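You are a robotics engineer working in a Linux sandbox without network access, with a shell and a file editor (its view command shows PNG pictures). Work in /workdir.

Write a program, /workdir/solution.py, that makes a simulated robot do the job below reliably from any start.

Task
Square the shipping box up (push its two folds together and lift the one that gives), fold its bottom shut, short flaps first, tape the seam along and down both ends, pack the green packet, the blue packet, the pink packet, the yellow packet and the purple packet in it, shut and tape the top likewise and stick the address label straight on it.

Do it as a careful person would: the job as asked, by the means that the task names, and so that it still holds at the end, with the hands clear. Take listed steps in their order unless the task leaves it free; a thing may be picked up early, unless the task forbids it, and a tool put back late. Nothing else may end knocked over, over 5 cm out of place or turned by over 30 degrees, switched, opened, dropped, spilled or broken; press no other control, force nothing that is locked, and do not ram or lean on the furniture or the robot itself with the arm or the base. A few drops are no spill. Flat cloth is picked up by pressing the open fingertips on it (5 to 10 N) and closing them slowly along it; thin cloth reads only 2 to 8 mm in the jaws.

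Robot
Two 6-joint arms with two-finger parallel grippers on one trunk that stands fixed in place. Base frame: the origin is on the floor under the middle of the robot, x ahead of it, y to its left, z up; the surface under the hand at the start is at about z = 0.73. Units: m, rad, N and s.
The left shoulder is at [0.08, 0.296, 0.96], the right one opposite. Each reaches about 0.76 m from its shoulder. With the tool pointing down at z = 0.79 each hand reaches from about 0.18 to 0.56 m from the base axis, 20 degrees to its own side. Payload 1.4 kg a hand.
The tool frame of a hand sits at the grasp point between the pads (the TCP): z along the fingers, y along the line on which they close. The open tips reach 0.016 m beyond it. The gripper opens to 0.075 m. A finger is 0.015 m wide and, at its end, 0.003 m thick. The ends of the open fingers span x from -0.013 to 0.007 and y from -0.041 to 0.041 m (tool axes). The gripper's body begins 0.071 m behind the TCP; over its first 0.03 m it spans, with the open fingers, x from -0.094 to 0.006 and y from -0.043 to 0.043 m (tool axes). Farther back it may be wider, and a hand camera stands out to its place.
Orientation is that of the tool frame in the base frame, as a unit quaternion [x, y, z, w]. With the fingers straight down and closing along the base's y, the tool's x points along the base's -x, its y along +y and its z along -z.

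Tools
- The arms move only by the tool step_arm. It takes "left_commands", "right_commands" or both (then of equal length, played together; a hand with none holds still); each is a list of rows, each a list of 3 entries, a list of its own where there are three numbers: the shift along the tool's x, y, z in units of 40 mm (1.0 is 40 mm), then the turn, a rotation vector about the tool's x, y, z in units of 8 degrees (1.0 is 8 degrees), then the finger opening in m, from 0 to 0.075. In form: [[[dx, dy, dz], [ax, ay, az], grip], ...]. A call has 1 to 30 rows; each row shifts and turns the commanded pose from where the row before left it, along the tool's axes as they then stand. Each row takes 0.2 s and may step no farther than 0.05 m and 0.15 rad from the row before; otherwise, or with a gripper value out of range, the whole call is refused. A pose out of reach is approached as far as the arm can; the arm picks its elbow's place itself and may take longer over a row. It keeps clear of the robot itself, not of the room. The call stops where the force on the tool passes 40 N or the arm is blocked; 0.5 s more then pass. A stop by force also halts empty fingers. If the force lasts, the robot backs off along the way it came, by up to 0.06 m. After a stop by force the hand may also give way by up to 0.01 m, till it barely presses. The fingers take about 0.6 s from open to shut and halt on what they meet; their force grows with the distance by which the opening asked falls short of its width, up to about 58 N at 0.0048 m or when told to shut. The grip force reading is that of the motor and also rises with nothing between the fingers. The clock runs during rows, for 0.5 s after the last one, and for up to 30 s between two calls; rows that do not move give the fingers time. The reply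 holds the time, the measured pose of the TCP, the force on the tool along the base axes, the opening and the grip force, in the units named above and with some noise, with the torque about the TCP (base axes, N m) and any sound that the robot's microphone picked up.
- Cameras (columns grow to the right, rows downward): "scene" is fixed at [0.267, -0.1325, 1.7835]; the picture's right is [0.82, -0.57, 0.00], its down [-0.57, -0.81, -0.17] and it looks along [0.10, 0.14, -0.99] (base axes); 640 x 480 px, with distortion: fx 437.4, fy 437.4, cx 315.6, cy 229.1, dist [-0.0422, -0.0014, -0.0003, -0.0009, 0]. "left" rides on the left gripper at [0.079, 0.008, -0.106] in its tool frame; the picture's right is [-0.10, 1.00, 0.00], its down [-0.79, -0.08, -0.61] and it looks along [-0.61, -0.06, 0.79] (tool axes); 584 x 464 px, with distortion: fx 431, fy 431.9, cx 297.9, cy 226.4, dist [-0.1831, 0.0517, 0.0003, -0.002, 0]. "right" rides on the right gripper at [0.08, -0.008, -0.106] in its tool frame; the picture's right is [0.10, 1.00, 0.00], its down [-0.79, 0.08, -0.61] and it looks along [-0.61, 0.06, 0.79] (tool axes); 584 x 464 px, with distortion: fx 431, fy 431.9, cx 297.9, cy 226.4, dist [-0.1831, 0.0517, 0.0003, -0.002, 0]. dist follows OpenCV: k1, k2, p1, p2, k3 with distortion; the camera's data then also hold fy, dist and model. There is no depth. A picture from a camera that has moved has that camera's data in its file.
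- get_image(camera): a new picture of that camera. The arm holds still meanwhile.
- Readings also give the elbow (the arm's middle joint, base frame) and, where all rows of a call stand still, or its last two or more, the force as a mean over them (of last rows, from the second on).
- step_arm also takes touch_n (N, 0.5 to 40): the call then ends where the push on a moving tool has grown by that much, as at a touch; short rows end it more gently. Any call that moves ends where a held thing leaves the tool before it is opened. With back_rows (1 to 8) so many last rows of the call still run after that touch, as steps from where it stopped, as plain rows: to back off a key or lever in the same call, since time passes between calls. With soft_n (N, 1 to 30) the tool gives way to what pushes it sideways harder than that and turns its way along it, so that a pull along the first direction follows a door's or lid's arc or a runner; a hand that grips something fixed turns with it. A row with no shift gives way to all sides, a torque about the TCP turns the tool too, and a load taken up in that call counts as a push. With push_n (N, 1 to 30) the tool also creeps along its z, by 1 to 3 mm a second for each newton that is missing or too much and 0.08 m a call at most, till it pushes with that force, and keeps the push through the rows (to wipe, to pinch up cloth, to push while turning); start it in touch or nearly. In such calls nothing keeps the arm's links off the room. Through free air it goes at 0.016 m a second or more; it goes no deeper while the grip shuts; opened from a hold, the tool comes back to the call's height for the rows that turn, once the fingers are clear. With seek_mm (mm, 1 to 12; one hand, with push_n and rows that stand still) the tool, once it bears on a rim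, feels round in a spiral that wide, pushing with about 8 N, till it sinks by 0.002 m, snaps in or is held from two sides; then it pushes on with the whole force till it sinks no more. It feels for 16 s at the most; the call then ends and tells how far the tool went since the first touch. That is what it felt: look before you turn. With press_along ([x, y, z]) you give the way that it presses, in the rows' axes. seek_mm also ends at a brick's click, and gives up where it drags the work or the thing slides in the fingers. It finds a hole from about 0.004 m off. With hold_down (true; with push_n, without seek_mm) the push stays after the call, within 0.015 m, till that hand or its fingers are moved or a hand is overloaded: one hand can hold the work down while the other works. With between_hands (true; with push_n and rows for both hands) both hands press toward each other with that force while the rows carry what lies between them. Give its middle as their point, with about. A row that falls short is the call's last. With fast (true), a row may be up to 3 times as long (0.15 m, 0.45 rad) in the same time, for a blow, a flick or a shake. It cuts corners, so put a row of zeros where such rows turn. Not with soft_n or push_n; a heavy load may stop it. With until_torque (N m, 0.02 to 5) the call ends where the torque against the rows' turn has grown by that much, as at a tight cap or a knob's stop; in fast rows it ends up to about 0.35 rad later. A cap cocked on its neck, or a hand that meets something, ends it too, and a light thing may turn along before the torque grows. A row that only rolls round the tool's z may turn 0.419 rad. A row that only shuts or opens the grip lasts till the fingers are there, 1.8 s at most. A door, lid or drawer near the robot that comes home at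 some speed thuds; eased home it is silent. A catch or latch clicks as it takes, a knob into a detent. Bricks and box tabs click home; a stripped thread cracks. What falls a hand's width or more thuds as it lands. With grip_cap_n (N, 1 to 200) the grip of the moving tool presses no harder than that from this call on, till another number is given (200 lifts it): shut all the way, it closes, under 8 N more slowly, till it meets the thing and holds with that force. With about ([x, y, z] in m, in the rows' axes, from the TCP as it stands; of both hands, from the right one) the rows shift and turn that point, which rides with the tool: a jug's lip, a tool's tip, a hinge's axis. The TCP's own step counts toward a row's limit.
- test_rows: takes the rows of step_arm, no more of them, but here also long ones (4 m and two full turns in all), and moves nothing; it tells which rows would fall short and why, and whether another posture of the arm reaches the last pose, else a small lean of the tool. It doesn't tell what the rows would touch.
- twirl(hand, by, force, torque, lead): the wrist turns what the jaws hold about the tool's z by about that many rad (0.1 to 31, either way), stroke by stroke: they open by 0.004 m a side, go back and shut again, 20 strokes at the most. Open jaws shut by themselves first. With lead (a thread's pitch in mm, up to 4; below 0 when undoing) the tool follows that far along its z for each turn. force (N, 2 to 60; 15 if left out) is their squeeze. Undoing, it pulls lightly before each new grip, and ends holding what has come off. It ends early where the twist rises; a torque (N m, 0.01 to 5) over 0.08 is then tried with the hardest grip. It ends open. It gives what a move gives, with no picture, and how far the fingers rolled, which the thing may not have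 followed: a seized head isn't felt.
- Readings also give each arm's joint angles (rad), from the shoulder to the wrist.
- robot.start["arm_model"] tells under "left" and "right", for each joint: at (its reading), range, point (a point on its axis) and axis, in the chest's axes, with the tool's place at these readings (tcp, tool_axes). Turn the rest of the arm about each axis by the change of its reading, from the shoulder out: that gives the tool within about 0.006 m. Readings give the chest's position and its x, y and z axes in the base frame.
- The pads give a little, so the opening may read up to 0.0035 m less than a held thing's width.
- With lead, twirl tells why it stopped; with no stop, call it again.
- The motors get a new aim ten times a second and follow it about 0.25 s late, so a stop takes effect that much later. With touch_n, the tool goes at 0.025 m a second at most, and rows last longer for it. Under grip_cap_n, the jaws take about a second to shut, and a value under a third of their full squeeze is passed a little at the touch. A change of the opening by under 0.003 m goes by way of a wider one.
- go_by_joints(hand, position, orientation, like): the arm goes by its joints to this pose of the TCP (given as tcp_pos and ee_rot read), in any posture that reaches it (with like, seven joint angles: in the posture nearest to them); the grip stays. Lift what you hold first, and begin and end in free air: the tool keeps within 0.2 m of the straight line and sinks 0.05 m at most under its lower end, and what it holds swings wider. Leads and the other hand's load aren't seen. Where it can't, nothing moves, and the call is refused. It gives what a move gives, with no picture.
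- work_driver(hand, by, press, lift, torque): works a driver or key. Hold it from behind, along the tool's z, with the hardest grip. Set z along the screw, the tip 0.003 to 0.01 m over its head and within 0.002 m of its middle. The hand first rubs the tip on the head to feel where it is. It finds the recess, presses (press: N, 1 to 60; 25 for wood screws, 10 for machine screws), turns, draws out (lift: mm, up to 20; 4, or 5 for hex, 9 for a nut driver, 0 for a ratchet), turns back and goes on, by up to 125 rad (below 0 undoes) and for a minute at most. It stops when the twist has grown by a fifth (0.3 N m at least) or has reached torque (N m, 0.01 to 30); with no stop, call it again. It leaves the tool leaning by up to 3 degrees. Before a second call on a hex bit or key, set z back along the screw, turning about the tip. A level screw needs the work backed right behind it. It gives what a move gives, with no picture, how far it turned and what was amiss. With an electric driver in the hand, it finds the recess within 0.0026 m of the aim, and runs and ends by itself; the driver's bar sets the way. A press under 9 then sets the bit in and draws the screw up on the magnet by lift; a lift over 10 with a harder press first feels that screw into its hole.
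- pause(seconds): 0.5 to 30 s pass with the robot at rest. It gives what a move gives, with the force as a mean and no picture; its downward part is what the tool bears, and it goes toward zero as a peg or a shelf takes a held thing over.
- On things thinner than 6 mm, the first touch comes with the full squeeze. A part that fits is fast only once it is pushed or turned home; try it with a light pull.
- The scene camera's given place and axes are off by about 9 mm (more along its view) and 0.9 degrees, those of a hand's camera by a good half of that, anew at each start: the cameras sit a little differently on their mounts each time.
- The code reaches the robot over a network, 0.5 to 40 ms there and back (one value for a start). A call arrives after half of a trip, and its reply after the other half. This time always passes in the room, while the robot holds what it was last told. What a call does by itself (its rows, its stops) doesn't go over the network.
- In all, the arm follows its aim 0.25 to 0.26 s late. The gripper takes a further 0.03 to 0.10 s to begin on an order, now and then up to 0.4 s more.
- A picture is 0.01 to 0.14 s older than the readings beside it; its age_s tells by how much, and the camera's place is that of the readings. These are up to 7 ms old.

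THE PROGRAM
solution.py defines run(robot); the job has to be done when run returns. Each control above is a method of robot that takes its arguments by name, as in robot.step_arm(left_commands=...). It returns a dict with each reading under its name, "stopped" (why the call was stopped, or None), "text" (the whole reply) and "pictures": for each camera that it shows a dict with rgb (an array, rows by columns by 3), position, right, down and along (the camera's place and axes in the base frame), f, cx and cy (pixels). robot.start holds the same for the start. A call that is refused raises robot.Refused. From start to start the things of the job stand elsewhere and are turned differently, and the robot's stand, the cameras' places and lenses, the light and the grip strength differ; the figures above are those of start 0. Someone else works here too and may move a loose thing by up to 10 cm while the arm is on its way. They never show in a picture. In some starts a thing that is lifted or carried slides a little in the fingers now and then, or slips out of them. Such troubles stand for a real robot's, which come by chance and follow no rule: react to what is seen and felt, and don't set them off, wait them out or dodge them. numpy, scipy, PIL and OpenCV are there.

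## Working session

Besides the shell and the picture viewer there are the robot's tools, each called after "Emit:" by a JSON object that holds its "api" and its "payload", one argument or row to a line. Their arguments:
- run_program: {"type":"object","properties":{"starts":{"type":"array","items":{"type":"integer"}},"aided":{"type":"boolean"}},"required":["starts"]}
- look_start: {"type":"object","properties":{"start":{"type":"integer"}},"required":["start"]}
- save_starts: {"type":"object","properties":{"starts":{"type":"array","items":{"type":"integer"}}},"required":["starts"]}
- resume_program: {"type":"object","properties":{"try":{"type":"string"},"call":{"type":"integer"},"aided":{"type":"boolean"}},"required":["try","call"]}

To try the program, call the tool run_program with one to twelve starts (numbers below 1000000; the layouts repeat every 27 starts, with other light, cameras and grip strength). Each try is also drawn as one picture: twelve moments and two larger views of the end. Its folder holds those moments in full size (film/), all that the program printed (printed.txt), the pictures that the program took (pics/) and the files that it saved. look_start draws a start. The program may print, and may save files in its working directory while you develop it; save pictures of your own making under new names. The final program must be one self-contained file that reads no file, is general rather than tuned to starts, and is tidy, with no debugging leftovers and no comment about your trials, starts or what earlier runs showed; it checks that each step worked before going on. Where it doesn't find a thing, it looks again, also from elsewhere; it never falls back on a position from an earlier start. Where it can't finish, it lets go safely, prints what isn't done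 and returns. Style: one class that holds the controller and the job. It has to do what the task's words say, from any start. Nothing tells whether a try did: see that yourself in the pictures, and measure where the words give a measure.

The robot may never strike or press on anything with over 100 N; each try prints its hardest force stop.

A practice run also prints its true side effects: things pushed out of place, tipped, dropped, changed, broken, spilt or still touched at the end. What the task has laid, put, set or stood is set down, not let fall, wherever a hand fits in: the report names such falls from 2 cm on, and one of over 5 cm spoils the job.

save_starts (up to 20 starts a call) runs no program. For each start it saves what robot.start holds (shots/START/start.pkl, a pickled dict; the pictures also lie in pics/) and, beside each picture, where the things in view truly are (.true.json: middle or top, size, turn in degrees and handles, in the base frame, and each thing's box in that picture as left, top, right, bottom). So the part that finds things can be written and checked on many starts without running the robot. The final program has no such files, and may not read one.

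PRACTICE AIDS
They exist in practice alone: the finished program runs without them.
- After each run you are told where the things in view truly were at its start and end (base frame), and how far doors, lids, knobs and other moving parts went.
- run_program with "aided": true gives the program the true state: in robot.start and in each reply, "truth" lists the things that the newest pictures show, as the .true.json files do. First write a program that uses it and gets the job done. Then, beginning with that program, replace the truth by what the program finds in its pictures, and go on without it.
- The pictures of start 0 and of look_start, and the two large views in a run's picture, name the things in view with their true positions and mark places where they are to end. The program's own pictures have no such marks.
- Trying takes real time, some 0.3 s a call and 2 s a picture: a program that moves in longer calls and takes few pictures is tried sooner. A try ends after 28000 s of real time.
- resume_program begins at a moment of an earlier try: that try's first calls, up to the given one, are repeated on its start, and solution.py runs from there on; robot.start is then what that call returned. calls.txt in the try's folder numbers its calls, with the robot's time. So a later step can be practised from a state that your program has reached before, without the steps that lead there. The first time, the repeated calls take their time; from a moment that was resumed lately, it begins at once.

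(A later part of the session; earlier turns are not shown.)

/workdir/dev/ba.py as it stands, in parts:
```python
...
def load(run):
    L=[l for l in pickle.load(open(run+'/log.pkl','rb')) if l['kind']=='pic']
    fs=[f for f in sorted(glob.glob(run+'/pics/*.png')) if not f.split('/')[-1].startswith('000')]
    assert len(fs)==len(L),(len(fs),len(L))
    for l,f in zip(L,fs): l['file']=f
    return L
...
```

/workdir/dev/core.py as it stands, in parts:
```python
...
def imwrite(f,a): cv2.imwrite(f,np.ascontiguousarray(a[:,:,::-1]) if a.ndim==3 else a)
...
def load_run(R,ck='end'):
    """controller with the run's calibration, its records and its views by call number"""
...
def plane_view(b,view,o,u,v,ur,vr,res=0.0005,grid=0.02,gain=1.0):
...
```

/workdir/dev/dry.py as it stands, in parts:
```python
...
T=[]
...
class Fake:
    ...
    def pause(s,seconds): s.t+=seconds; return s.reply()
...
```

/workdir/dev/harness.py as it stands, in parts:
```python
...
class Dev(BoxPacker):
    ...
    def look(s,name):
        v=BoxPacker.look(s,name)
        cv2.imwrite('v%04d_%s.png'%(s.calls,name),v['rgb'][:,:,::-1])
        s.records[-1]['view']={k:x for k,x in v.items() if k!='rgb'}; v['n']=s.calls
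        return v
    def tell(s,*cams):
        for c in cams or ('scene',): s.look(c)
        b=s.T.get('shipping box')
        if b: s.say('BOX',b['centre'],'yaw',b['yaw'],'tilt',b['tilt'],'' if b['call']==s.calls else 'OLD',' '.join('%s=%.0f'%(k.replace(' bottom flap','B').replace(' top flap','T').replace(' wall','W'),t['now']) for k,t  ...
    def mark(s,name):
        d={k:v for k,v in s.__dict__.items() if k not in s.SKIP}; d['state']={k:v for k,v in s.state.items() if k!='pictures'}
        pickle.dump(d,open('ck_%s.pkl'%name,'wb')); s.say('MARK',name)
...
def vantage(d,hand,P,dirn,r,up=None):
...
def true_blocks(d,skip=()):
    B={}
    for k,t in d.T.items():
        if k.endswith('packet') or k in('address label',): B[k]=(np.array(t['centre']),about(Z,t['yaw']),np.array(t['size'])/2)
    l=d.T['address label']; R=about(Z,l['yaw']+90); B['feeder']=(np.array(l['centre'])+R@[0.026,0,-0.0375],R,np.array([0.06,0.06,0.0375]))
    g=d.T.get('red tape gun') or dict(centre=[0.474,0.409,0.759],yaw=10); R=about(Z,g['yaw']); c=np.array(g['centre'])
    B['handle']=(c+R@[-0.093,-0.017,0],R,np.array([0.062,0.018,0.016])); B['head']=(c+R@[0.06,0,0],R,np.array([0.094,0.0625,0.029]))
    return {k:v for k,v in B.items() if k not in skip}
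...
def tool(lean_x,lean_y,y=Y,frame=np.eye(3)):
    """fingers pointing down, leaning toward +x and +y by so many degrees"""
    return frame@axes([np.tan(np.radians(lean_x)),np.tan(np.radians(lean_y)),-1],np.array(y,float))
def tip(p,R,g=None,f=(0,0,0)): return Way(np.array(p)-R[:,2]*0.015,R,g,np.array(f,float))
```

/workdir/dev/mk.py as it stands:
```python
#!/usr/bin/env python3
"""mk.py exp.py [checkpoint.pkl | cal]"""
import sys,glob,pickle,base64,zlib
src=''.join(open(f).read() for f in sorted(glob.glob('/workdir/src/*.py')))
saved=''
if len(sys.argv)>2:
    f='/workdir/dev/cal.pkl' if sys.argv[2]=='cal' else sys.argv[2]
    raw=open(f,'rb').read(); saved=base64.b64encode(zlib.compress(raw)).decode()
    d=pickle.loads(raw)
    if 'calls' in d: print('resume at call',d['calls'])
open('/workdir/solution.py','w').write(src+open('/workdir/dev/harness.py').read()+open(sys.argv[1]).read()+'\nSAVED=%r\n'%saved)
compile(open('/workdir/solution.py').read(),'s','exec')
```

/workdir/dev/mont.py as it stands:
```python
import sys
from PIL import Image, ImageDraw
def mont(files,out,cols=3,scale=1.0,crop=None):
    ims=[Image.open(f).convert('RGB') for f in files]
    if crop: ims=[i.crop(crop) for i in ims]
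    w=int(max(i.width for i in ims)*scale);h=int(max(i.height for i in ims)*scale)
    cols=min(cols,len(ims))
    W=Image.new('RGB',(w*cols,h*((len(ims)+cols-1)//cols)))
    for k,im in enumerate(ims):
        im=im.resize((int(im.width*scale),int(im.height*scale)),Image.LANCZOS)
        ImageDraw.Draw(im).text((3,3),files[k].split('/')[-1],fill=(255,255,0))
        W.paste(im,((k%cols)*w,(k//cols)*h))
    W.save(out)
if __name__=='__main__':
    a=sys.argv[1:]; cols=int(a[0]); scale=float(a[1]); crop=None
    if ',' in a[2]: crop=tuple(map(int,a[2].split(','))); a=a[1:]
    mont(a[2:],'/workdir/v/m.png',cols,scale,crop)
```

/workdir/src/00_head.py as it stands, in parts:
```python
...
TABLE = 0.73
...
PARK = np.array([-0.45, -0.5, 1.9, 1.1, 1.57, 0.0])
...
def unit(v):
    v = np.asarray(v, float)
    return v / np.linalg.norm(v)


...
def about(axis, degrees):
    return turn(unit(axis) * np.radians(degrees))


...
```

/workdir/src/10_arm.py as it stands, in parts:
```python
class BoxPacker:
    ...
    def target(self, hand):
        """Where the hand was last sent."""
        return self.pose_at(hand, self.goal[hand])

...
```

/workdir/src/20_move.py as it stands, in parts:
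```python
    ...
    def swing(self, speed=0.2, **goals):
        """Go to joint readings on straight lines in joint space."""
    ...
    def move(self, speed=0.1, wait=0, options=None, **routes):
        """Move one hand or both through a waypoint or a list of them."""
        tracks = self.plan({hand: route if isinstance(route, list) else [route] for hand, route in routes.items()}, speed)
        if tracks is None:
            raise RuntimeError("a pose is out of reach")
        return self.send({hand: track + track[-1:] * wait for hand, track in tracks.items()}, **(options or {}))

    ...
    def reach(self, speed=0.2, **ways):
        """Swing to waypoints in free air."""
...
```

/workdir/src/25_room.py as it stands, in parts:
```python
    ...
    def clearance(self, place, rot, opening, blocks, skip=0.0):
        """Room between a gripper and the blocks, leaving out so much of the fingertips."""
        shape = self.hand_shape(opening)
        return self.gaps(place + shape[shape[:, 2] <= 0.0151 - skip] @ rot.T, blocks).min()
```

```bash
cd /workdir && R=runs/015_start9; cat $R/log.txt | cut -c1-190 | tail -n +6; python3 dev/mont.py 4 0.5 $(ls $R/v*scene.png | tail -12)
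```

```text
#6 13.2 |l [0.383 0.307 0.748] e[-3.5 -3.1 -1.8] 0.7d F[-0.1 -7.3  1.2] g0.0/40 |r [ 0.381 -0.106  0.766] e[3.3 3.6 1.7] 0.6d F[-0.4  7.1  2.4] g0.0/40  
#7 15.6 |l [0.382 0.302 0.749] e[-4.1 -8.2 -1.2] 1.4d F[ -0.6 -24.2   1.8] g0.0/40 |r [ 0.382 -0.1    0.769] e[4.  9.3 4.8] 1.7d F[-0.8 23.9  3.3] g0.0/39  
#8 BOX [0.416, 0.187, 0.732] yaw -90.0 tilt 0  backB=0 backW=172 frontB=0 leftB=0 leftT=0 leftW=8 rightB=-0 rightW=8
#9 18.2 |l [0.382 0.306 0.749] e[-4.3 -3.7 -1.7] 0.8d F[ -0.2 -11.2   1.1] g0.0/40 |r [ 0.384 -0.104  0.771] e[5.7 4.2 4.8] 1.3d F[-1.  11.3  2.2] g0.0/40  
#11 BOX [0.416, 0.187, 0.732] yaw -90.0 tilt 0  backB=0 backW=172 frontB=0 leftB=0 leftT=0 leftW=8 rightB=-0 rightW=8
#12 19.4 |l [0.382 0.306 0.748] e[-4.1 -0.9 -1.9] 0.6d F[ 0.1 -8.8  0.6] g0.0/39 |r [ 0.387 -0.103  0.793] e[8.4 4.2 6.3] 2.0d F[-1.7  8.1  3.1] g0.0/40  
#14 BOX [0.417, 0.187, 0.738] yaw -89.0 tilt 3  backB=0 backW=172 frontB=0 leftB=0 leftT=0 leftW=8 rightB=-0 rightW=8
#15 20.9 |l [0.383 0.307 0.749] e[-3.   4.7 -1.5] 1.2d F[ 0.2 -7.1  0.3] g0.0/40 |r [ 0.386 -0.101  0.818] e[7.4 1.2 4.7] 1.7d F[-1.7  5.5  3.1] g0.0/41  
#17 BOX [0.417, 0.187, 0.746] yaw -89.0 tilt 7  backB=0 backW=172 frontB=0 leftB=0 leftT=0 leftW=8 rightB=-0 rightW=8
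#18 22.5 |l [0.386 0.305 0.748] e[-0.8 13.7 -1.7] 3.6d F[ 0.8 -8.5 -0.1] g0.0/40 |r [ 0.387 -0.095  0.854] e[ 7.9 -4.4  4. ] 2.1d F[-1.   6.3  1.3] g0.0/40  
#20 BOX [0.419, 0.186, 0.756] yaw -90.0 tilt 12  backB=0 backW=172 frontB=0 leftB=0 leftT=0 leftW=8 rightB=-0 rightW=8
#21 23.9 |l [0.386 0.303 0.748] e[-0.  29.4 -1.4] 7.8d F[  2.5 -12.1  -2.6] g0.0/40 |r [ 0.39  -0.087  0.882] e[10.3 -7.3  4. ] 2.8d F[-1.   6.3  0.5] g0.0/40  
#23 BOX [0.42, 0.187, 0.768] yaw -89.0 tilt 18  backB=0 backW=172 frontB=0 leftB=0 leftT=0 leftW=8 rightB=0 rightW=8
#24 25.4 |l [0.387 0.303 0.747] e[-0.1 47.7 -1.2] 11.4d F[  5.7 -18.1 -10.5] g0.0/40 |r [ 0.395 -0.079  0.899] e[ 15.  -17.3   1.5] 5.9d F[-1.9  8.3  0.8] g0.0/40  
#26 BOX [0.422, 0.189, 0.773] yaw -88.0 tilt 20  backB=0 backW=172 frontB=0 leftB=0 leftT=0 leftW=8 rightB=0 rightW=8
#27 27.1 |l [0.395 0.29  0.748] e[ 7.6 52.9  0.9] 13.8d F[  7.  -20.9  -9.2] g0.0/0 |r [ 0.393 -0.049  0.907] e[ 12.6 -10.9  -0.6] 4.7d F[-2.9  5.   2.9] g0.0/40 stopped in row 4 (left hand)
#29 BOX [0.431, 0.157, 0.746] yaw -90.0 tilt 7  backB=0 backW=125 frontB=0 leftB=0 leftT=0 leftW=55 rightB=-0 rightW=55
#30 28.9 |l [0.394 0.279 0.747] e[ 6.7 46.4  0.6] 12.4d F[  5.3 -19.9  -7.8] g0.0/0 |r [ 0.39  -0.028  0.911] e[  8.9 -14.1   4.3] 2.7d F[-0.2  9.1 -5.2] g0.0/40 stopped in row 6 (left hand)
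#32 BOX [0.43, 0.149, 0.752] yaw -91.0 tilt 10  backB=0 backW=119 frontB=0 leftB=0 leftW=61 rightB=-0 rightT=-0 rightW=61
#33 30.9 |l [0.398 0.253 0.746] e[10.  24.3  0.2] 7.1d F[  1.9 -12.2  -2.2] g0.0/0 |r [0.387 0.002 0.913] e[ 5.5 -8.6 10.4] 1.9d F[ 0.6  8.5 -5.8] g0.0/40 stopped in row 7 (left hand): the f
#35 BOX [0.432, 0.131, 0.787] yaw -91.0 tilt 28  backB=0 backW=128 frontB=0 leftB=0 leftT=0 leftW=52 rightB=-0 rightT=-0 rightW=52
#35 MARK s105
#36 32.2 |r [ 0.378 -0.019  0.908] e[-2.9 -0.4  1. ] 0.9d F[ 0.3  0.1 -0.4] g0.0/41  
#37 BOX [0.429, 0.13, 0.787] yaw -92.0 tilt 28  backB=0 backW=135 frontB=0 leftB=0 leftT=0 leftW=45 rightB=-0 rightT=-0 rightW=45
#38 33.5 |r [ 0.381 -0.047  0.91 ] e[0.8 1.  2.5] 1.1d F[ 0.3  0.3 -0.9] g0.0/40  
#39 BOX [0.429, 0.128, 0.782] yaw -92.0 tilt 25  backB=0 backW=140 frontB=0 leftB=0 leftT=0 leftW=40 rightB=-0 rightT=-0 rightW=40
#40 35.4 |r [ 0.378 -0.09   0.898] e[-1.8  1.1  0.7] 0.9d F[ 0.5 -0.1 -0. ] g0.0/41  
#41 BOX [0.429, 0.122, 0.763] yaw -92.0 tilt 15  backB=0 backW=140 frontB=0 leftB=0 leftW=40 rightB=-0 rightT=-0 rightW=40
#42 45.9  
#43 BOX [0.429, 0.122, 0.762] yaw -92.0 tilt 15  backB=0 backW=140 frontB=0 leftB=0 leftW=40 rightB=-0 rightT=-0 rightW=40
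#43 MARK end
```

View /workdir/v/m.png

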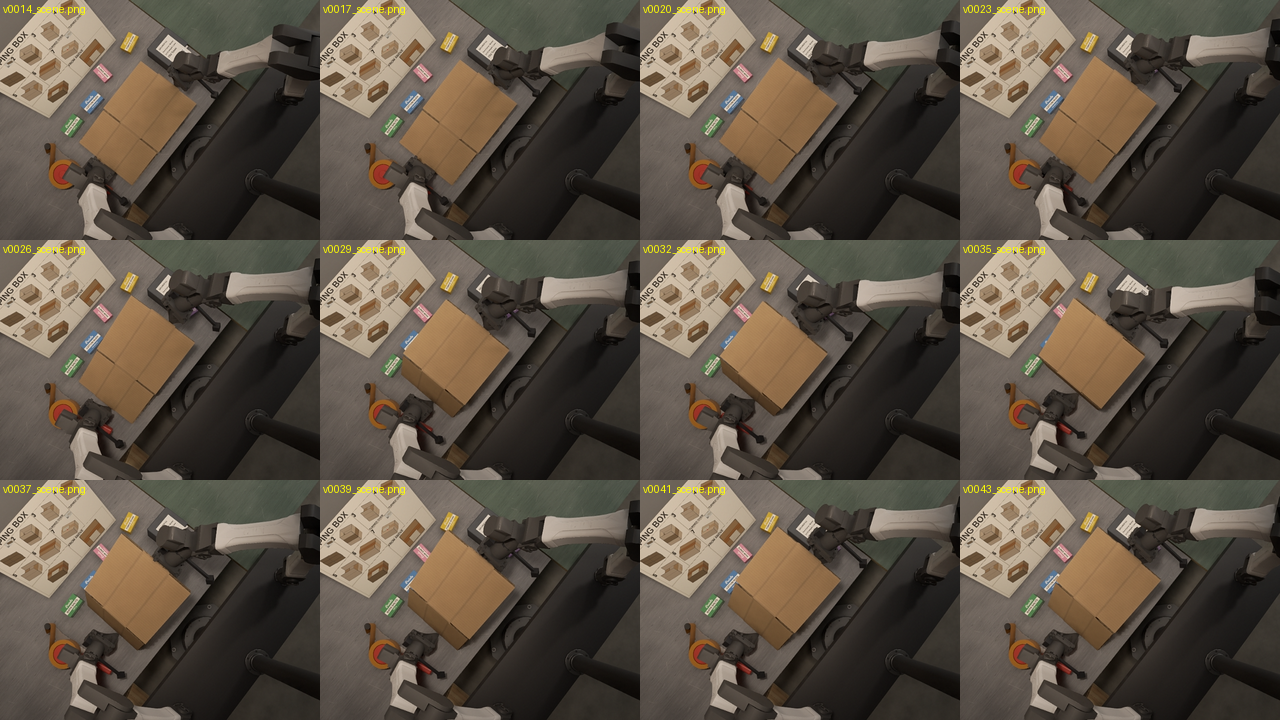

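```bash
cd /workdir && cat > dev/e2.py <<'E'
def main(d):
    d.swing(left=PARK,right=PARK); d.tell()
    b=d.T['shipping box']; c=np.array(b['centre']); F=about(Z,b['yaw']+90); c[2]=TABLE
    P=lambda x,y,z:c+F@[x,y,z]
    RL=tool(15,-12,frame=F); RR=tool(30,20,frame=F)
    pl=lambda y,z,f=0,R=RL:tip(P(-0.025,y,z),R,0.0,F@[0,-f,0])
    pr=lambda y,z,f=0,up=0,R=RR:tip(P(-0.03,y,z),R,0.0,F@[0,f,up])
    d.reach(left=pl(0.13,0.09),right=pr(-0.302,0.1))
    d.move(left=pl(0.13,0.025),right=pr(-0.302,0.025))
    d.move(0.015,left=pl(0.13,0.006),right=pr(-0.302,0.008))
    d.move(0.02,left=[pl(0.122,0.006,1),pl(0.122,0.006,8)],right=[pr(-0.29,0.008,1),pr(-0.29,0.008,8),pr(-0.29,0.022,8,1)])
    d.move(0.1,left=pl(0.122,0.006,26),right=pr(-0.29,0.022,26,1)); d.tell('right')
    def arc(th,be,f,ly,lly):
        be,ga=np.radians([be,th-be])
        L=0.24*np.array([np.cos(be),np.sin(be)]); R=0.17*np.array([-np.cos(ga),np.sin(ga)]); u=unit(L-R)
        H=np.array([-0.085-(L[0]+R[0])/2,0.002])
        return dict(left=tip(P(-0.025,*(H+L+[0.001,0.003])),tool(15,-lly,frame=F),0.0,-f*F@[0,*u]),right=tip(P(-0.03,*(H+R+[0,-0.001])),tool(30-th/12,ly,frame=F),0.0,f*F@[0,*u]))
    for a in ((15,3,20,20,12),(30,6,15,20,14),(50,11,10,22,20),(70,16,8,25,26),(90,22,7,28,32),(105,26,6,30,36),(115,28,6,30,40)):
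        d.move(0.04,**arc(*a)); d.tell('right','scene')
    d.mark('s115')
    for a in ((105,20,4,30,40),(95,10,2.5,30,40),(90,2,1.5,30,40),(85,0,0,30,40),(70,0,0,30,40)):
        d.move(0.04,**arc(*a)); d.tell('right','scene')
    d.robot.pause(seconds=10);  d.tell()
E
dev/mk.py dev/e2.py cal && dev/dry.py 9 | tail -5
```

```text
dry: 41 s, 46 calls
```

Emit:
{"api": "run_program", "payload": {
  "starts": [9],
  "aided": true
}}

```text
start 9: the program ran to its end; ended at 44 s after 46 calls; force stops 0; side effects: parcel right is still touched; picture: runs/016_start9/film.png
truly, at the start (base frame, m): shipping box middle [0.415, 0.185, 0.732], turned -90.0 degrees; green packet middle [0.61, 0.27, 0.746], turned -87.0 degrees; shipping box inside top [0.37, 0.185, 0.818], turned -90.0 degrees; blue packet middle [0.61, 0.15, 0.745], turned -92.0 degrees; pink packet middle [0.654, 0.033, 0.742], turned -7.0 degrees; yellow packet middle [0.651, -0.132, 0.744], turned -78.0 degrees; purple packet middle [0.391, -0.2, 0.742], turned 75.0 degrees; address label middle [0.48, -0.2, 0.805], turned -90.0 degrees; shipping box back bottom flap middle [0.321, 0.015, 0.742], turned to 0.0 degrees (shut 90.0, open 0.0); shipping box back wall middle [0.415, 0.015, 0.742], turned to 178.0 degrees (shut 90.0, open 0.0); shipping box left bottom flap middle [0.325, 0.22, 0.739], turned to 0.0 degrees (shut 90.0, open 0.0); shipping box back top flap middle [0.509, 0.015, 0.742], turned to 0.0 degrees (shut 90.0, open 0.0); label feeder middle [0.506, -0.2, 0.767], turned -90.0 degrees; shipping box front bottom flap middle [0.321, 0.185, 0.732], turned to 0.0 degrees (shut 90.0, open 0.0); shipping box left wall middle [0.415, 0.22, 0.739], turned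 to 2.0 degrees (shut 90.0, open 0.0); shipping box left top flap middle [0.505, 0.22, 0.739], turned to 0.0 degrees (shut 90.0, open 0.0)
truly, at the end (base frame, m): shipping box middle [0.408, 0.098, 0.732], turned -93.0 degrees; green packet middle [0.61, 0.27, 0.746], turned -87.0 degrees; shipping box inside top [0.364, 0.1, 0.818], turned -93.0 degrees; blue packet middle [0.61, 0.15, 0.745], turned -92.0 degrees; pink packet middle [0.654, 0.033, 0.742], turned -7.0 degrees; yellow packet middle [0.651, -0.132, 0.744], turned -78.0 degrees; address label middle [0.48, -0.2, 0.805], turned -90.0 degrees; shipping box left wall middle [0.413, 0.213, 0.819], turned to 85.5 degrees (shut 90.0, open 0.0); shipping box right wall middle [0.403, -0.031, 0.818], turned to 85.5 degrees (shut 90.0, open 0.0); shipping box left bottom flap middle [0.324, 0.217, 0.819], turned to 0.0 degrees (shut 90.0, open 0.0); shipping box right bottom flap middle [0.313, -0.027, 0.818], turned to -0.0 degrees (shut 90.0, open 0.0); shipping box back wall middle [0.408, 0.085, 0.905], turned to 94.5 degrees (shut 90.0, open 0.0); shipping box left top flap middle [0.503, 0.209, 0.819], turned to 0.0 degrees (shut 90.0, open 0.0); shipping box right top flap middle [0.492, -0.034, 0.818], turned to 0.4 degrees (shut 90.0, open 0.0); shipping box back bottom flap middle [0.314, 0.089, 0.905], turned to 0.0 degrees (shut 90.0, open 0.0); shipping box back top flap middle [0.501, 0.08, 0.905], turned to 0.0 degrees (shut 90.0, open 0.0)
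truly, parts that move: shipping box back bottom flap turns from 90 (shut) to 0 (open) degrees: 0 at the start, 0 to 0 on the way, 0 at the end; shipping box back wall turns from 90 (shut) to 0 (open) degrees: 178 at the start, 52.2 to 178 on the way, 94.5 at the end; shipping box left bottom flap turns from 90 (shut) to 0 (open) degrees: 0 at the start, 0 to 0 on the way, 0 at the end; shipping box back top flap turns from 90 (shut) to 0 (open) degrees: 0 at the start, 0 to 0 on the way, 0 at the end; shipping box front bottom flap turns from 90 (shut) to 0 (open) degrees: 0 at the start, 0 to 0.6 on the way, 0.5 at the end; shipping box left wall turns from 90 (shut) to 0 (open) degrees: 2 at the start, 2 to 127.8 on the way, 85.5 at the end; shipping box left top flap turns from 90 (shut) to 0 (open) degrees: 0 at the start, 0 to 0 on the way, 0 at the end; shipping box right wall turns from 90 (shut) to 0 (open) degrees: 2 at the start, 2 to 127.8 on the way, 85.5 at the end
```

```bash
cd /workdir && R=runs/016_start9; cat $R/log.txt | cut -c1-190 | sed 's/[a-z]*[BT]=-\?0 //g' | tail -n +7; python3 dev/mont.py 4 0.5 $(ls $R/v*scene.png | tail -12)
```

```text
#7 15.5 |l [0.381 0.302 0.749] e[-5.2 -8.2 -1.4] 1.9d F[ -0.2 -24.3   0.8] g0.0/40 |r [ 0.382 -0.1    0.77 ] e[4.  9.3 5.2] 1.8d F[-0.9 23.9  3.1] g0.0/40  
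#8 BOX [0.416, 0.187, 0.736] yaw -90.0 tilt 2  backW=178 leftW=2 rightW=2
#9 17.1 |l [0.382 0.302 0.761] e[-4.6 -5.3 -0.9] 1.2d F[ -0.3 -18.7   2.7] g0.0/40 |r [ 0.379 -0.104  0.779] e[0.4 3.1 0.4] 0.3d F[-1.5 18.4  2.5] g0.0/40  
#11 BOX [0.414, 0.185, 0.747] yaw -90.0 tilt 3  backW=178 leftW=2 rightW=2
#12 18.8 |l [0.387 0.303 0.774] e[ 0.7  1.6 -0.1] 1.1d F[  0.  -15.4   3.9] g0.0/39 |r [ 0.375 -0.104  0.809] e[-3.5 -2.4 -4. ] 1.0d F[-1.1 14.4  1.2] g0.0/40  
#14 BOX [0.417, 0.184, 0.765] yaw -91.0 tilt 5  backW=178 leftW=2 rightW=2
#15 20.4 |l [0.391 0.304 0.792] e[ 4.3 14.2 -2.1] 4.1d F[ -0.2 -12.9   5.1] g0.0/40 |r [ 0.373 -0.104  0.839] e[ -5.9 -14.8 -11.5] 4.3d F[-1.2 11.5  2.4] g0.0/40  
#17 BOX [0.419, 0.183, 0.786] yaw -92.0 tilt 7  backW=178 leftW=2 rightW=2
#18 22.1 |l [0.392 0.275 0.815] e[5.4 2.3 0.8] 2.5d F[-1.1 -7.8  5. ] g0.0/40 |r [ 0.367 -0.076  0.87 ] e[-12.5  -4.4 -11.1] 3.2d F[-0.4  6.8  3.5] g0.0/40  
#20 BOX [0.416, 0.152, 0.766] yaw -94.0 tilt 17  backW=110 frontB=1 leftW=70 rightW=70
#21 23.7 |l [0.383 0.233 0.845] e[ -3.9 -18.9   7.9] 4.7d F[-0.2 -1.5  1.9] g0.0/40 |r [ 0.377 -0.031  0.905] e[-2.6 18.8  3.9] 4.1d F[-0.6  1.5  0.5] g0.0/40  
#23 BOX [0.409, 0.113, 0.783] yaw -93.0 tilt 24  backW=74 frontB=1 leftW=106 rightW=106
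#24 24.9 |l [0.383 0.221 0.859] e[ -3.6 -12.9   6.7] 3.6d F[ 0.  -2.5  0.6] g0.0/40 |r [ 0.377 -0.016  0.912] e[-3.5 14.7  1.9] 3.1d F[-0.4  1.3  0.6] g0.0/40  
#26 BOX [0.406, 0.102, 0.792] yaw -95.0 tilt 27  backW=63 frontB=1 leftW=117 rightW=117
#27 26.1 |l [0.383 0.208 0.868] e[ -4.  -12.8   9.3] 3.4d F[ 0.5 -2.7  0.5] g0.0/40 |r [ 0.378 -0.001  0.917] e[-2.3 16.1  3.7] 3.2d F[-0.2  1.3  0.3] g0.0/41  
#29 BOX [0.405, 0.093, 0.795] yaw -95.0 tilt 32  backW=52 frontB=1 leftW=128 rightW=128
#29 MARK s115
#30 27.9 |l [0.383 0.219 0.833] e[ -4.1 -11.2   4.7] 3.5d F[ 0.1 -0.7  0.2] g0.0/40 |r [ 0.379 -0.015  0.918] e[-0.9 12.3  5. ] 3.1d F[-0.   0.2 -0.7] g0.0/41  
#32 BOX [0.406, 0.094, 0.777] yaw -94.0 tilt 22  backW=63 frontB=1 leftW=117 rightW=117
#33 29.7 |l [0.383 0.229 0.791] e[-3.6 -6.8  3.4] 2.4d F[ 0.5 -0.8 -0.2] g0.0/40 |r [ 0.38  -0.023  0.918] e[0.4 9.6 5.7] 2.6d F[ 0.1 -0.2 -1.2] g0.0/41  
#35 BOX [0.407, 0.099, 0.756] yaw -93.0 tilt 12  backW=76 frontB=1 leftW=104 rightW=104
#36 31.4 |l [0.384 0.23  0.755] e[-3.  -3.6  0.5] 1.2d F[ 0.2 -0.7  0.2] g0.0/40 |r [ 0.381 -0.022  0.919] e[1.  7.6 5.6] 2.2d F[ 0.3  0.  -2. ] g0.0/40  
#38 BOX [0.408, 0.098, 0.738] yaw -93.0 tilt 3  backW=84 frontB=1 leftW=96 rightW=96
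#39 32.4 |l [0.389 0.238 0.748] e[ 1.6 -0.1  1.9] 0.8d F[ 0.3 -0.4 -1.1] g0.0/41 |r [ 0.382 -0.029  0.918] e[2.6 5.4 5.8] 1.6d F[ 0.2 -0.8 -0.6] g0.0/41  
#41 BOX [0.408, 0.097, 0.732] yaw -93.0 tilt 0  backW=88 leftW=92 rightW=92
#42 33.6 |l [0.388 0.26  0.747] e[0.9 0.5 0.7] 0.2d F[ 0.3 -0.3 -0.4] g0.0/41 |r [ 0.381 -0.046  0.917] e[ 1.3 10.2 14. ] 3.0d F[ 1.5 -0.3 -2.6] g0.0/40  
#44 BOX [0.408, 0.097, 0.732] yaw -93.0 tilt 0  backW=94 leftW=86 rightW=86
#45 44.3  
#46 BOX [0.408, 0.098, 0.732] yaw -93.0 tilt 0  backW=94 leftW=86 rightW=86
#46 MARK end
```

View /workdir/v/m.png

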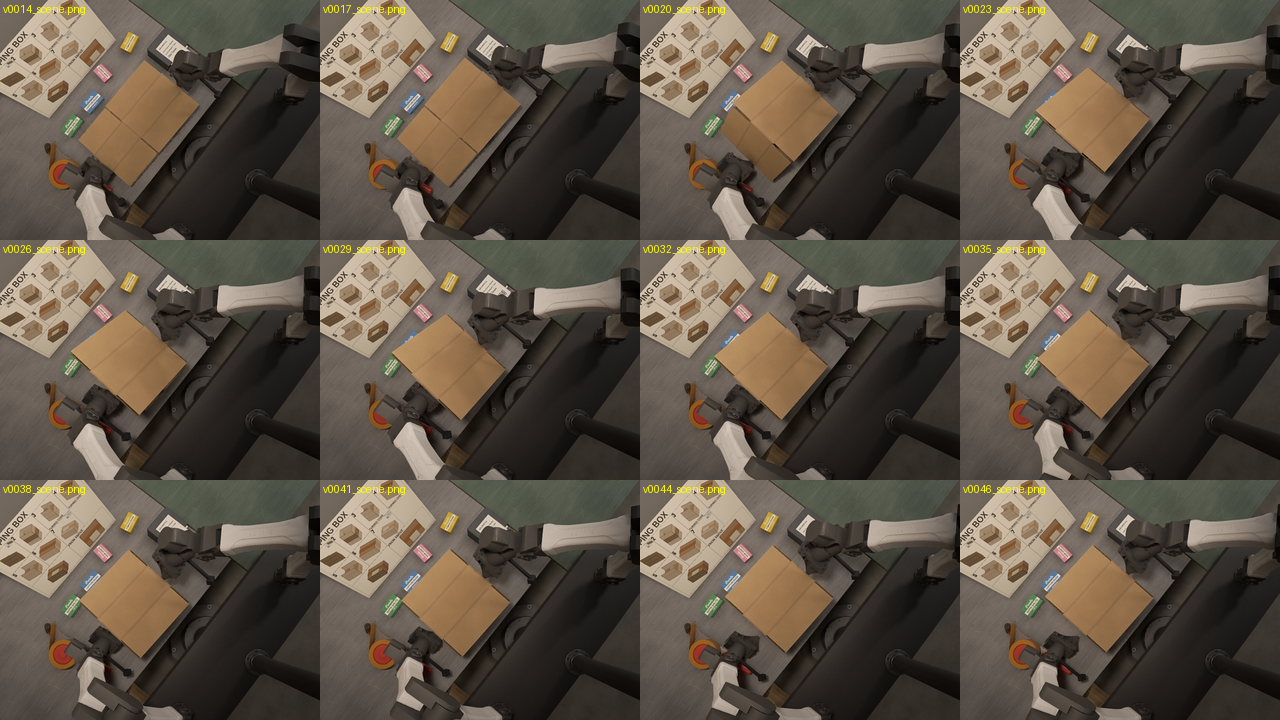

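```bash
cd /workdir && cat > /tmp/t.py <<'E'
exec(open('/workdir/dev/core.py').read())
b,rec,V=load_run('runs/016_start9')
for r in rec[14:22]:
    print(r['n'],r['name'],[(t['name'][13:],t.get('now')) for t in r['reply'].get('truth') or [] if 'wall' in t['name']])
E
python3 /tmp/t.py; R=runs/016_start9; python3 dev/mont.py 3 2.2 200,110,400,260 $R/v0008_right.png $R/v0016_right.png $R/v0019_right.png $R/v0022_right.png $R/v0034_right.png $R/v0043_right.png
```

```text
15 step_arm [('left wall', 2.0), ('right wall', 2.0), ('back wall', 178.0)]
16 get_image [('left wall', 2.0), ('right wall', 2.0), ('back wall', 178.0)]
17 get_image [('left wall', 2.0), ('right wall', 2.0), ('back wall', 178.0)]
18 step_arm [('left wall', 66.4), ('right wall', 66.4), ('back wall', 113.6)]
19 get_image [('left wall', 67.8), ('right wall', 67.8), ('back wall', 112.2)]
20 get_image [('left wall', 70.2), ('right wall', 70.2), ('back wall', 109.8)]
21 step_arm [('left wall', 105.7), ('right wall', 105.7), ('back wall', 74.3)]
22 get_image [('left wall', 105.8), ('right wall', 105.8), ('back wall', 74.2)]
```

View /workdir/v/m.png

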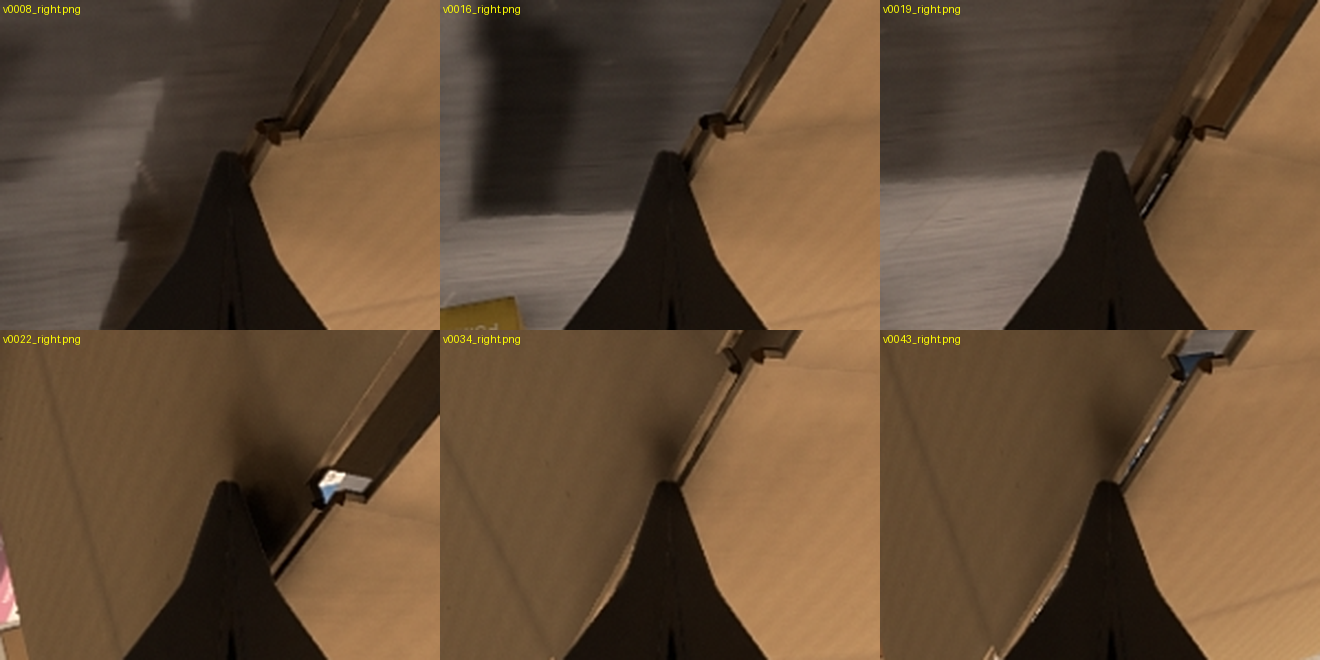

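```bash
cd /workdir && cat >> dev/harness.py <<'E'
def box_frame(d):
    b=d.T['shipping box']; c=np.array(b['centre']); F=about(Z,b['yaw']+90); c[2]=TABLE
    return c,F
def theta(d):
    t=max((d.T[k] for k in('left wall','right wall') if k in d.T),key=lambda t:t['call']); return t['now']
E
cat > dev/e4.py <<'E'
def main(d):
    d.swing(left=PARK,right=PARK); d.tell()
    first=True
    for ll,rl,hl,hr in (((15,-4),(30,20),0,14),((15,-20),(30,20),0,14),((15,-12),(30,10),0,14),((15,-12),(30,30),0,14),((15,-12),(20,15),0,14),((15,-12),(30,20),0,40),((15,-12),(30,20),30,0),((15,-20),(30,28),20,30),((15,-4),(30,10),20,30),((15,-12),(30,20),0,0)):
        c,F=box_frame(d); P=lambda x,y,z:c+F@[x,y,z]
        RL=tool(*ll,frame=F); RR=tool(*rl,frame=F); hl/=1000; hr/=1000
        pl=lambda y,z,f=0:tip(P(-0.025,y,z),RL,0.0,F@[0,-f,-f*(hr-hl)/0.41])
        pr=lambda y,z,f=0:tip(P(-0.03,y,z),RR,0.0,F@[0,f,-f*(hr-hl)/0.41])
        pl=lambda y,z,f=0,up=1:tip(P(-0.025,y,z),RL,0.0,F@[0,-f,f*(hr-hl)/0.41*up])
        pr=lambda y,z,f=0,up=1:tip(P(-0.03,y,z),RR,0.0,F@[0,f,-f*(hr-hl)/0.41*up])
        if first: d.reach(left=pl(0.13,0.09),right=pr(-0.302,0.1))
        first=False
        d.move(left=pl(0.13,0.025),right=pr(-0.302,0.025))
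        d.move(0.015,left=pl(0.13,0.006),right=pr(-0.302,0.008)); d.look('right')
        d.move(0.03,left=[pl(0.122,0.006,1,0),pl(0.122,0.006,8,0),pl(0.122,0.006+hl,8)],right=[pr(-0.29,0.008,1,0),pr(-0.29,0.008,8,0),pr(-0.29,0.008+hr,8)])
        t0=theta(d); res=[]
        for f in range(11,33,3):
            d.move(0.1,left=pl(0.122,0.006+hl,f),right=pr(-0.29,0.008+hr,f)); res.append(theta(d))
            if res[-1]>t0+1.5: break
        d.move(0.1,left=pl(0.122,0.006+hl,8),right=pr(-0.29,0.008+hr,8)); t1=theta(d)
        d.move(0.03,left=[pl(0.124,0.006,3,0),pl(0.13,0.006),pl(0.13,0.04)],right=[pr(-0.293,0.008+hr*(t1>5),3,0),pr(-0.302,0.008+hr*(t1>5)),pr(-0.302,0.07)])
        t2=theta(d)
        if t2>2.5:
            d.move(right=pr(-0.25,0.07)); d.move(0.02,right=tip(P(-0.03,-0.25,0.016),RR,0.0,[0,0,-2])); d.move(right=pr(-0.25,0.07)); d.move(right=pr(-0.302,0.07))
        print(ll,rl,hl,hr,'t0',t0,'f',f,res,'then',t1,t2,theta(d))
E
dev/mk.py dev/e4.py cal && dev/dry.py 9 | tail -1
```

```text
dry: 213 s, 143 calls
```

Emit:
{"api": "run_program", "payload": {
  "starts": [9],
  "aided": true
}}

```text
start 9: the program ran to its end; ended at 163 s after 102 calls; force stops 0; side effects: none; picture: runs/017_start9/film.png
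truly, at the start (base frame, m): shipping box middle [0.415, 0.185, 0.732], turned -90.0 degrees; green packet middle [0.61, 0.27, 0.746], turned -87.0 degrees; shipping box inside top [0.37, 0.185, 0.818], turned -90.0 degrees; blue packet middle [0.61, 0.15, 0.745], turned -92.0 degrees; pink packet middle [0.654, 0.033, 0.742], turned -7.0 degrees; yellow packet middle [0.651, -0.132, 0.744], turned -78.0 degrees; purple packet middle [0.391, -0.2, 0.742], turned 75.0 degrees; address label middle [0.48, -0.2, 0.805], turned -90.0 degrees; shipping box back bottom flap middle [0.321, 0.015, 0.742], turned to 0.0 degrees (shut 90.0, open 0.0); shipping box back wall middle [0.415, 0.015, 0.742], turned to 178.0 degrees (shut 90.0, open 0.0); shipping box left bottom flap middle [0.325, 0.22, 0.739], turned to 0.0 degrees (shut 90.0, open 0.0); shipping box back top flap middle [0.509, 0.015, 0.742], turned to 0.0 degrees (shut 90.0, open 0.0); label feeder middle [0.506, -0.2, 0.767], turned -90.0 degrees; shipping box front bottom flap middle [0.321, 0.185, 0.732], turned to 0.0 degrees (shut 90.0, open 0.0); shipping box left wall middle [0.415, 0.22, 0.739], turned to 2.0 degrees (shut 90.0, open 0.0); shipping box left top flap middle [0.505, 0.22, 0.739], turned to 0.0 degrees (shut 90.0, open 0.0)
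truly, at the end (base frame, m): shipping box middle [0.409, 0.189, 0.732], turned -91.0 degrees; green packet middle [0.61, 0.27, 0.746], turned -87.0 degrees; shipping box inside top [0.364, 0.19, 0.818], turned -91.0 degrees; blue packet middle [0.61, 0.15, 0.745], turned -92.0 degrees; pink packet middle [0.654, 0.033, 0.742], turned -7.0 degrees; yellow packet middle [0.651, -0.132, 0.744], turned -78.0 degrees; purple packet middle [0.391, -0.2, 0.742], turned 75.0 degrees; address label middle [0.48, -0.2, 0.805], turned -90.0 degrees; shipping box left wall middle [0.409, 0.224, 0.739], turned to 2.0 degrees (shut 90.0, open 0.0); shipping box left bottom flap middle [0.32, 0.227, 0.739], turned to 0.1 degrees (shut 90.0, open 0.0); shipping box right wall middle [0.404, -0.016, 0.735], turned to 2.0 degrees (shut 90.0, open 0.0); shipping box right bottom flap middle [0.314, -0.013, 0.735], turned to 0.0 degrees (shut 90.0, open 0.0); red tape gun middle [0.474, 0.409, 0.759], turned 10.0 degrees; shipping box front bottom flap middle [0.315, 0.192, 0.732], turned to 0.2 degrees (shut 90.0, open 0.0); shipping box back wall middle [0.404, 0.02, 0.742], turned to 178.0 degrees (shut 90.0, open 0.0); shipping box left top flap middle [0.499, 0.222, 0.739], turned to 0.0 degrees (shut 90.0, open 0.0)
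truly, parts that move: shipping box back bottom flap turns from 90 (shut) to 0 (open) degrees: 0 at the start, 0 to 0.2 on the way, 0.2 at the end; shipping box back wall turns from 90 (shut) to 0 (open) degrees: 178 at the start, 163.5 to 178 on the way, 178 at the end; shipping box left bottom flap turns from 90 (shut) to 0 (open) degrees: 0 at the start, 0 to 0.1 on the way, 0.1 at the end; shipping box back top flap turns from 90 (shut) to 0 (open) degrees: 0 at the start, 0 to 0 on the way, 0 at the end; shipping box front bottom flap turns from 90 (shut) to 0 (open) degrees: 0 at the start, 0 to 0.3 on the way, 0.2 at the end; shipping box left wall turns from 90 (shut) to 0 (open) degrees: 2 at the start, 2 to 16.5 on the way, 2 at the end; shipping box left top flap turns from 90 (shut) to 0 (open) degrees: 0 at the start, 0 to 0 on the way, 0 at the end; shipping box right wall turns from 90 (shut) to 0 (open) degrees: 2 at the start, 2 to 16.5 on the way, 2 at the end
(15, -4) (30, 20) 0.0 0.014 t0 2.0 f 29 [2.0, 2.0, 2.0, 2.0, 2.0, 2.0, 6.9] then 6.9 2.0 2.0
(15, -20) (30, 20) 0.0 0.014 t0 2.0 f 17 [2.0, 2.0, 6.8] then 6.8 2.0 2.0
(15, -12) (30, 10) 0.0 0.014 t0 2.0 f 17 [2.0, 2.0, 6.1] then 6.1 2.0 2.0
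(15, -12) (30, 30) 0.0 0.014 t0 2.0 f 20 [2.0, 2.0, 2.1, 7.0] then 6.9 2.0 2.0
(15, -12) (20, 15) 0.0 0.014 t0 2.0 f 17 [2.0, 3.2, 6.1] then 6.1 2.0 2.0
(15, -12) (30, 20) 0.0 0.04 t0 2.0 f 20 [2.0, 2.0, 2.0, 15.9] then 15.9 2.0 2.0
(15, -12) (30, 20) 0.03 0.0 t0 6.1 f 20 [7.3, 7.5, 7.6, 8.0] then 8.0 2.0 2.0
(15, -20) (30, 28) 0.02 0.03 t0 7.0 f 14 [7.4, 8.6] then 8.9 2.0 2.0
(15, -4) (30, 10) 0.02 0.03 t0 8.5 f 11 [16.5] then 16.5 2.0 2.0
(15, -12) (30, 20) 0.0 0.0 t0 2.0 f 32 [2.0, 2.0, 2.0, 2.0, 2.0, 2.0, 2.0, 2.0] then 2.0 2.0 2.0
```

```bash
cd /workdir
cat > dev/e5.py <<'E'
def main(d):
    d.swing(left=PARK,right=PARK); d.tell()
    c=np.array([0.474,0.409,0.759]); G=about(Z,10)
    for u,dirn,r in ((0,(0.3,0,-1),0.3),(0.09,(0.3,0,-1),0.2),(0.11,(0.3,0.6,-1),0.2),(0.11,(0.3,-0.6,-1),0.2),(0.08,(0.3,1,-0.5),0.22),(0.08,(0.3,-1,-0.5),0.22),(-0.06,(0.3,1,-0.6),0.22),(-0.06,(0.3,-1,-0.6),0.22),(-0.08,(0.1,0,-1),0.22),(0.13,(0,0,-1),0.18),(0.13,(-0.4,0,-1),0.18)):
        v=vantage(d,'left',c+G@[u,0,0],G@np.array(dirn,float),r)
        if v is None or d.clearance(*v,0.075,list(true_blocks(d).values()))<0.02: print('skip',u,dirn); continue
        d.move(0.2,left=(d.target('left')[0]*[1,1,0]+[0,0,max(0.9,d.target('left')[0][2])],d.target('left')[1])) if d.target('left')[0][2]<0.85 and 0 else 0
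        d.reach(left=v); d.look('left'); d.swing(left=PARK*0.5+d.goal['left']*0.5)
E
dev/mk.py dev/e5.py cal && dev/dry.py 9 | tail -8
```

```text
skip 0.11 (0.3, -0.6, -1)
skip 0.08 (0.3, 1, -0.5)
skip 0.08 (0.3, -1, -0.5)
skip -0.06 (0.3, 1, -0.6)
skip -0.06 (0.3, -1, -0.6)
skip 0.13 (0, 0, -1)
skip 0.13 (-0.4, 0, -1)
dry: 17 s, 8 calls
```

Emit:
{"api": "run_program", "payload": {
  "starts": [9],
  "aided": true
}}

```text
start 9: the program ran to its end; ended at 19 s after 8 calls; force stops 0; side effects: none; picture: runs/018_start9/film.png
truly, at the start (base frame, m): shipping box middle [0.415, 0.185, 0.732], turned -90.0 degrees; green packet middle [0.61, 0.27, 0.746], turned -87.0 degrees; shipping box inside top [0.37, 0.185, 0.818], turned -90.0 degrees; blue packet middle [0.61, 0.15, 0.745], turned -92.0 degrees; pink packet middle [0.654, 0.033, 0.742], turned -7.0 degrees; yellow packet middle [0.651, -0.132, 0.744], turned -78.0 degrees; purple packet middle [0.391, -0.2, 0.742], turned 75.0 degrees; address label middle [0.48, -0.2, 0.805], turned -90.0 degrees; shipping box back bottom flap middle [0.321, 0.015, 0.742], turned to 0.0 degrees (shut 90.0, open 0.0); shipping box back wall middle [0.415, 0.015, 0.742], turned to 178.0 degrees (shut 90.0, open 0.0); shipping box left bottom flap middle [0.325, 0.22, 0.739], turned to 0.0 degrees (shut 90.0, open 0.0); shipping box back top flap middle [0.509, 0.015, 0.742], turned to 0.0 degrees (shut 90.0, open 0.0); label feeder middle [0.506, -0.2, 0.767], turned -90.0 degrees; shipping box front bottom flap middle [0.321, 0.185, 0.732], turned to 0.0 degrees (shut 90.0, open 0.0); shipping box left wall middle [0.415, 0.22, 0.739], turned to 2.0 degrees (shut 90.0, open 0.0); shipping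 box left top flap middle [0.505, 0.22, 0.739], turned to 0.0 degrees (shut 90.0, open 0.0)
truly, at the end (base frame, m): shipping box middle [0.415, 0.185, 0.732], turned -90.0 degrees; green packet middle [0.61, 0.27, 0.746], turned -87.0 degrees; shipping box inside top [0.37, 0.185, 0.818], turned -90.0 degrees; blue packet middle [0.61, 0.15, 0.745], turned -92.0 degrees; pink packet middle [0.654, 0.033, 0.742], turned -7.0 degrees; yellow packet middle [0.651, -0.132, 0.744], turned -78.0 degrees; purple packet middle [0.391, -0.2, 0.742], turned 75.0 degrees; address label middle [0.48, -0.2, 0.805], turned -90.0 degrees; red tape gun middle [0.474, 0.409, 0.759], turned 10.0 degrees; shipping box left bottom flap middle [0.325, 0.22, 0.739], turned to 0.0 degrees (shut 90.0, open 0.0); shipping box left wall middle [0.415, 0.22, 0.739], turned to 2.0 degrees (shut 90.0, open 0.0); shipping box front bottom flap middle [0.321, 0.185, 0.732], turned to 0.0 degrees (shut 90.0, open 0.0); shipping box left top flap middle [0.505, 0.22, 0.739], turned to 0.0 degrees (shut 90.0, open 0.0); shipping box front top flap middle [0.509, 0.185, 0.732], turned to 0.0 degrees (shut 90.0, open 0.0); label feeder middle [0.506, -0.2, 0.767], turned -90.0 degrees
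truly, parts that move: shipping box back bottom flap turns from 90 (shut) to 0 (open) degrees: 0 at the start, 0 to 0 on the way, 0 at the end; shipping box back wall turns from 90 (shut) to 0 (open) degrees: 178 at the start, 178 to 178 on the way, 178 at the end; shipping box left bottom flap turns from 90 (shut) to 0 (open) degrees: 0 at the start, 0 to 0 on the way, 0 at the end; shipping box back top flap turns from 90 (shut) to 0 (open) degrees: 0 at the start, 0 to 0 on the way, 0 at the end; shipping box front bottom flap turns from 90 (shut) to 0 (open) degrees: 0 at the start, 0 to 0 on the way, 0 at the end; shipping box left wall turns from 90 (shut) to 0 (open) degrees: 2 at the start, 2 to 2 on the way, 2 at the end; shipping box left top flap turns from 90 (shut) to 0 (open) degrees: 0 at the start, 0 to 0 on the way, 0 at the end; shipping box front top flap turns from 90 (shut) to 0 (open) degrees: 0 at the start, 0 to 0 on the way, 0 at the end
skip 0.09 (0.3, 0, -1)
skip 0.11 (0.3, 0.6, -1)
skip 0.11 (0.3, -0.6, -1)
skip 0.08 (0.3, 1, -0.5)
skip 0.08 (0.3, -1, -0.5)
skip -0.06 (0.3, 1, -0.6)
skip -0.06 (0.3, -1, -0.6)
skip 0.13 (0, 0, -1)
skip 0.13 (-0.4, 0, -1)
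```

```bash
cd /workdir && R=runs/018_start9; python3 dev/mont.py 3 0.75 $(ls $R/v*left.png)
```

```text
(no output)
```

View /workdir/v/m.png

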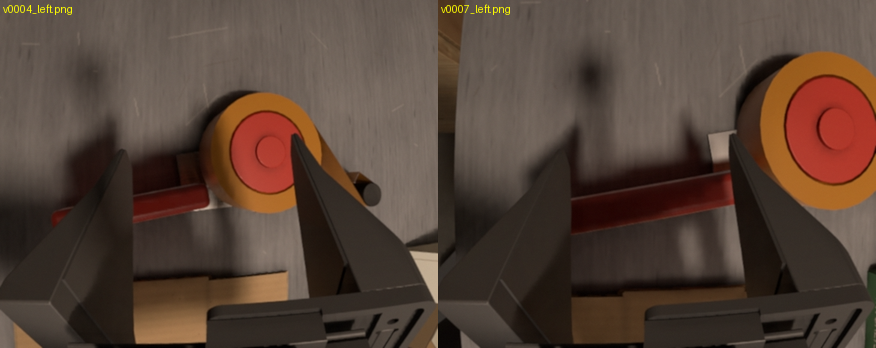

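```bash
cd /workdir && cat > /tmp/t.py <<'E'
exec(open('/workdir/dev/core.py').read())
b,rec,V=load_run('runs/018_start9')
c=np.array([0.474,0.409,0.759]); G=about(Z,10)
v9=pickle.load(open('dev/views9.pkl','rb'))[1]
ims=[plane_view(b,V[4],c+Z*0.025,G[:,0],G[:,1],(-0.17,0.17),(-0.08,0.08),res=0.00053,gain=1.5),plane_view(b,V[7],c+Z*0.012,G[:,0],G[:,1],(-0.17,0.17),(-0.08,0.08),res=0.00053,gain=1.5)]
ims+=[plane_view(b,v,c+Z*0.025,G[:,0],G[:,1],(-0.17,0.17),(-0.08,0.08),res=0.00053,gain=1.5) for v in v9[1:7]]
imwrite('v/m.png',np.vstack([np.hstack(ims[i:i+2]) for i in range(0,6,2)]))
print(V[4]['truth']['red tape gun'],V[4]['place'],V[7]['place'])
E
python3 /tmp/t.py
```

```text
{'name': 'red tape gun', 'centre': [0.474, 0.409, 0.759], 'size': [0.307, 0.125, 0.058], 'yaw': 10.0, 'tilt': 0, 'foot_top_z': [0.73, 0.788], 'handles': [[0.385, 0.376, 0.759]]} [0.3882 0.3945 1.0445] [0.3726 0.3918 0.9762]
```

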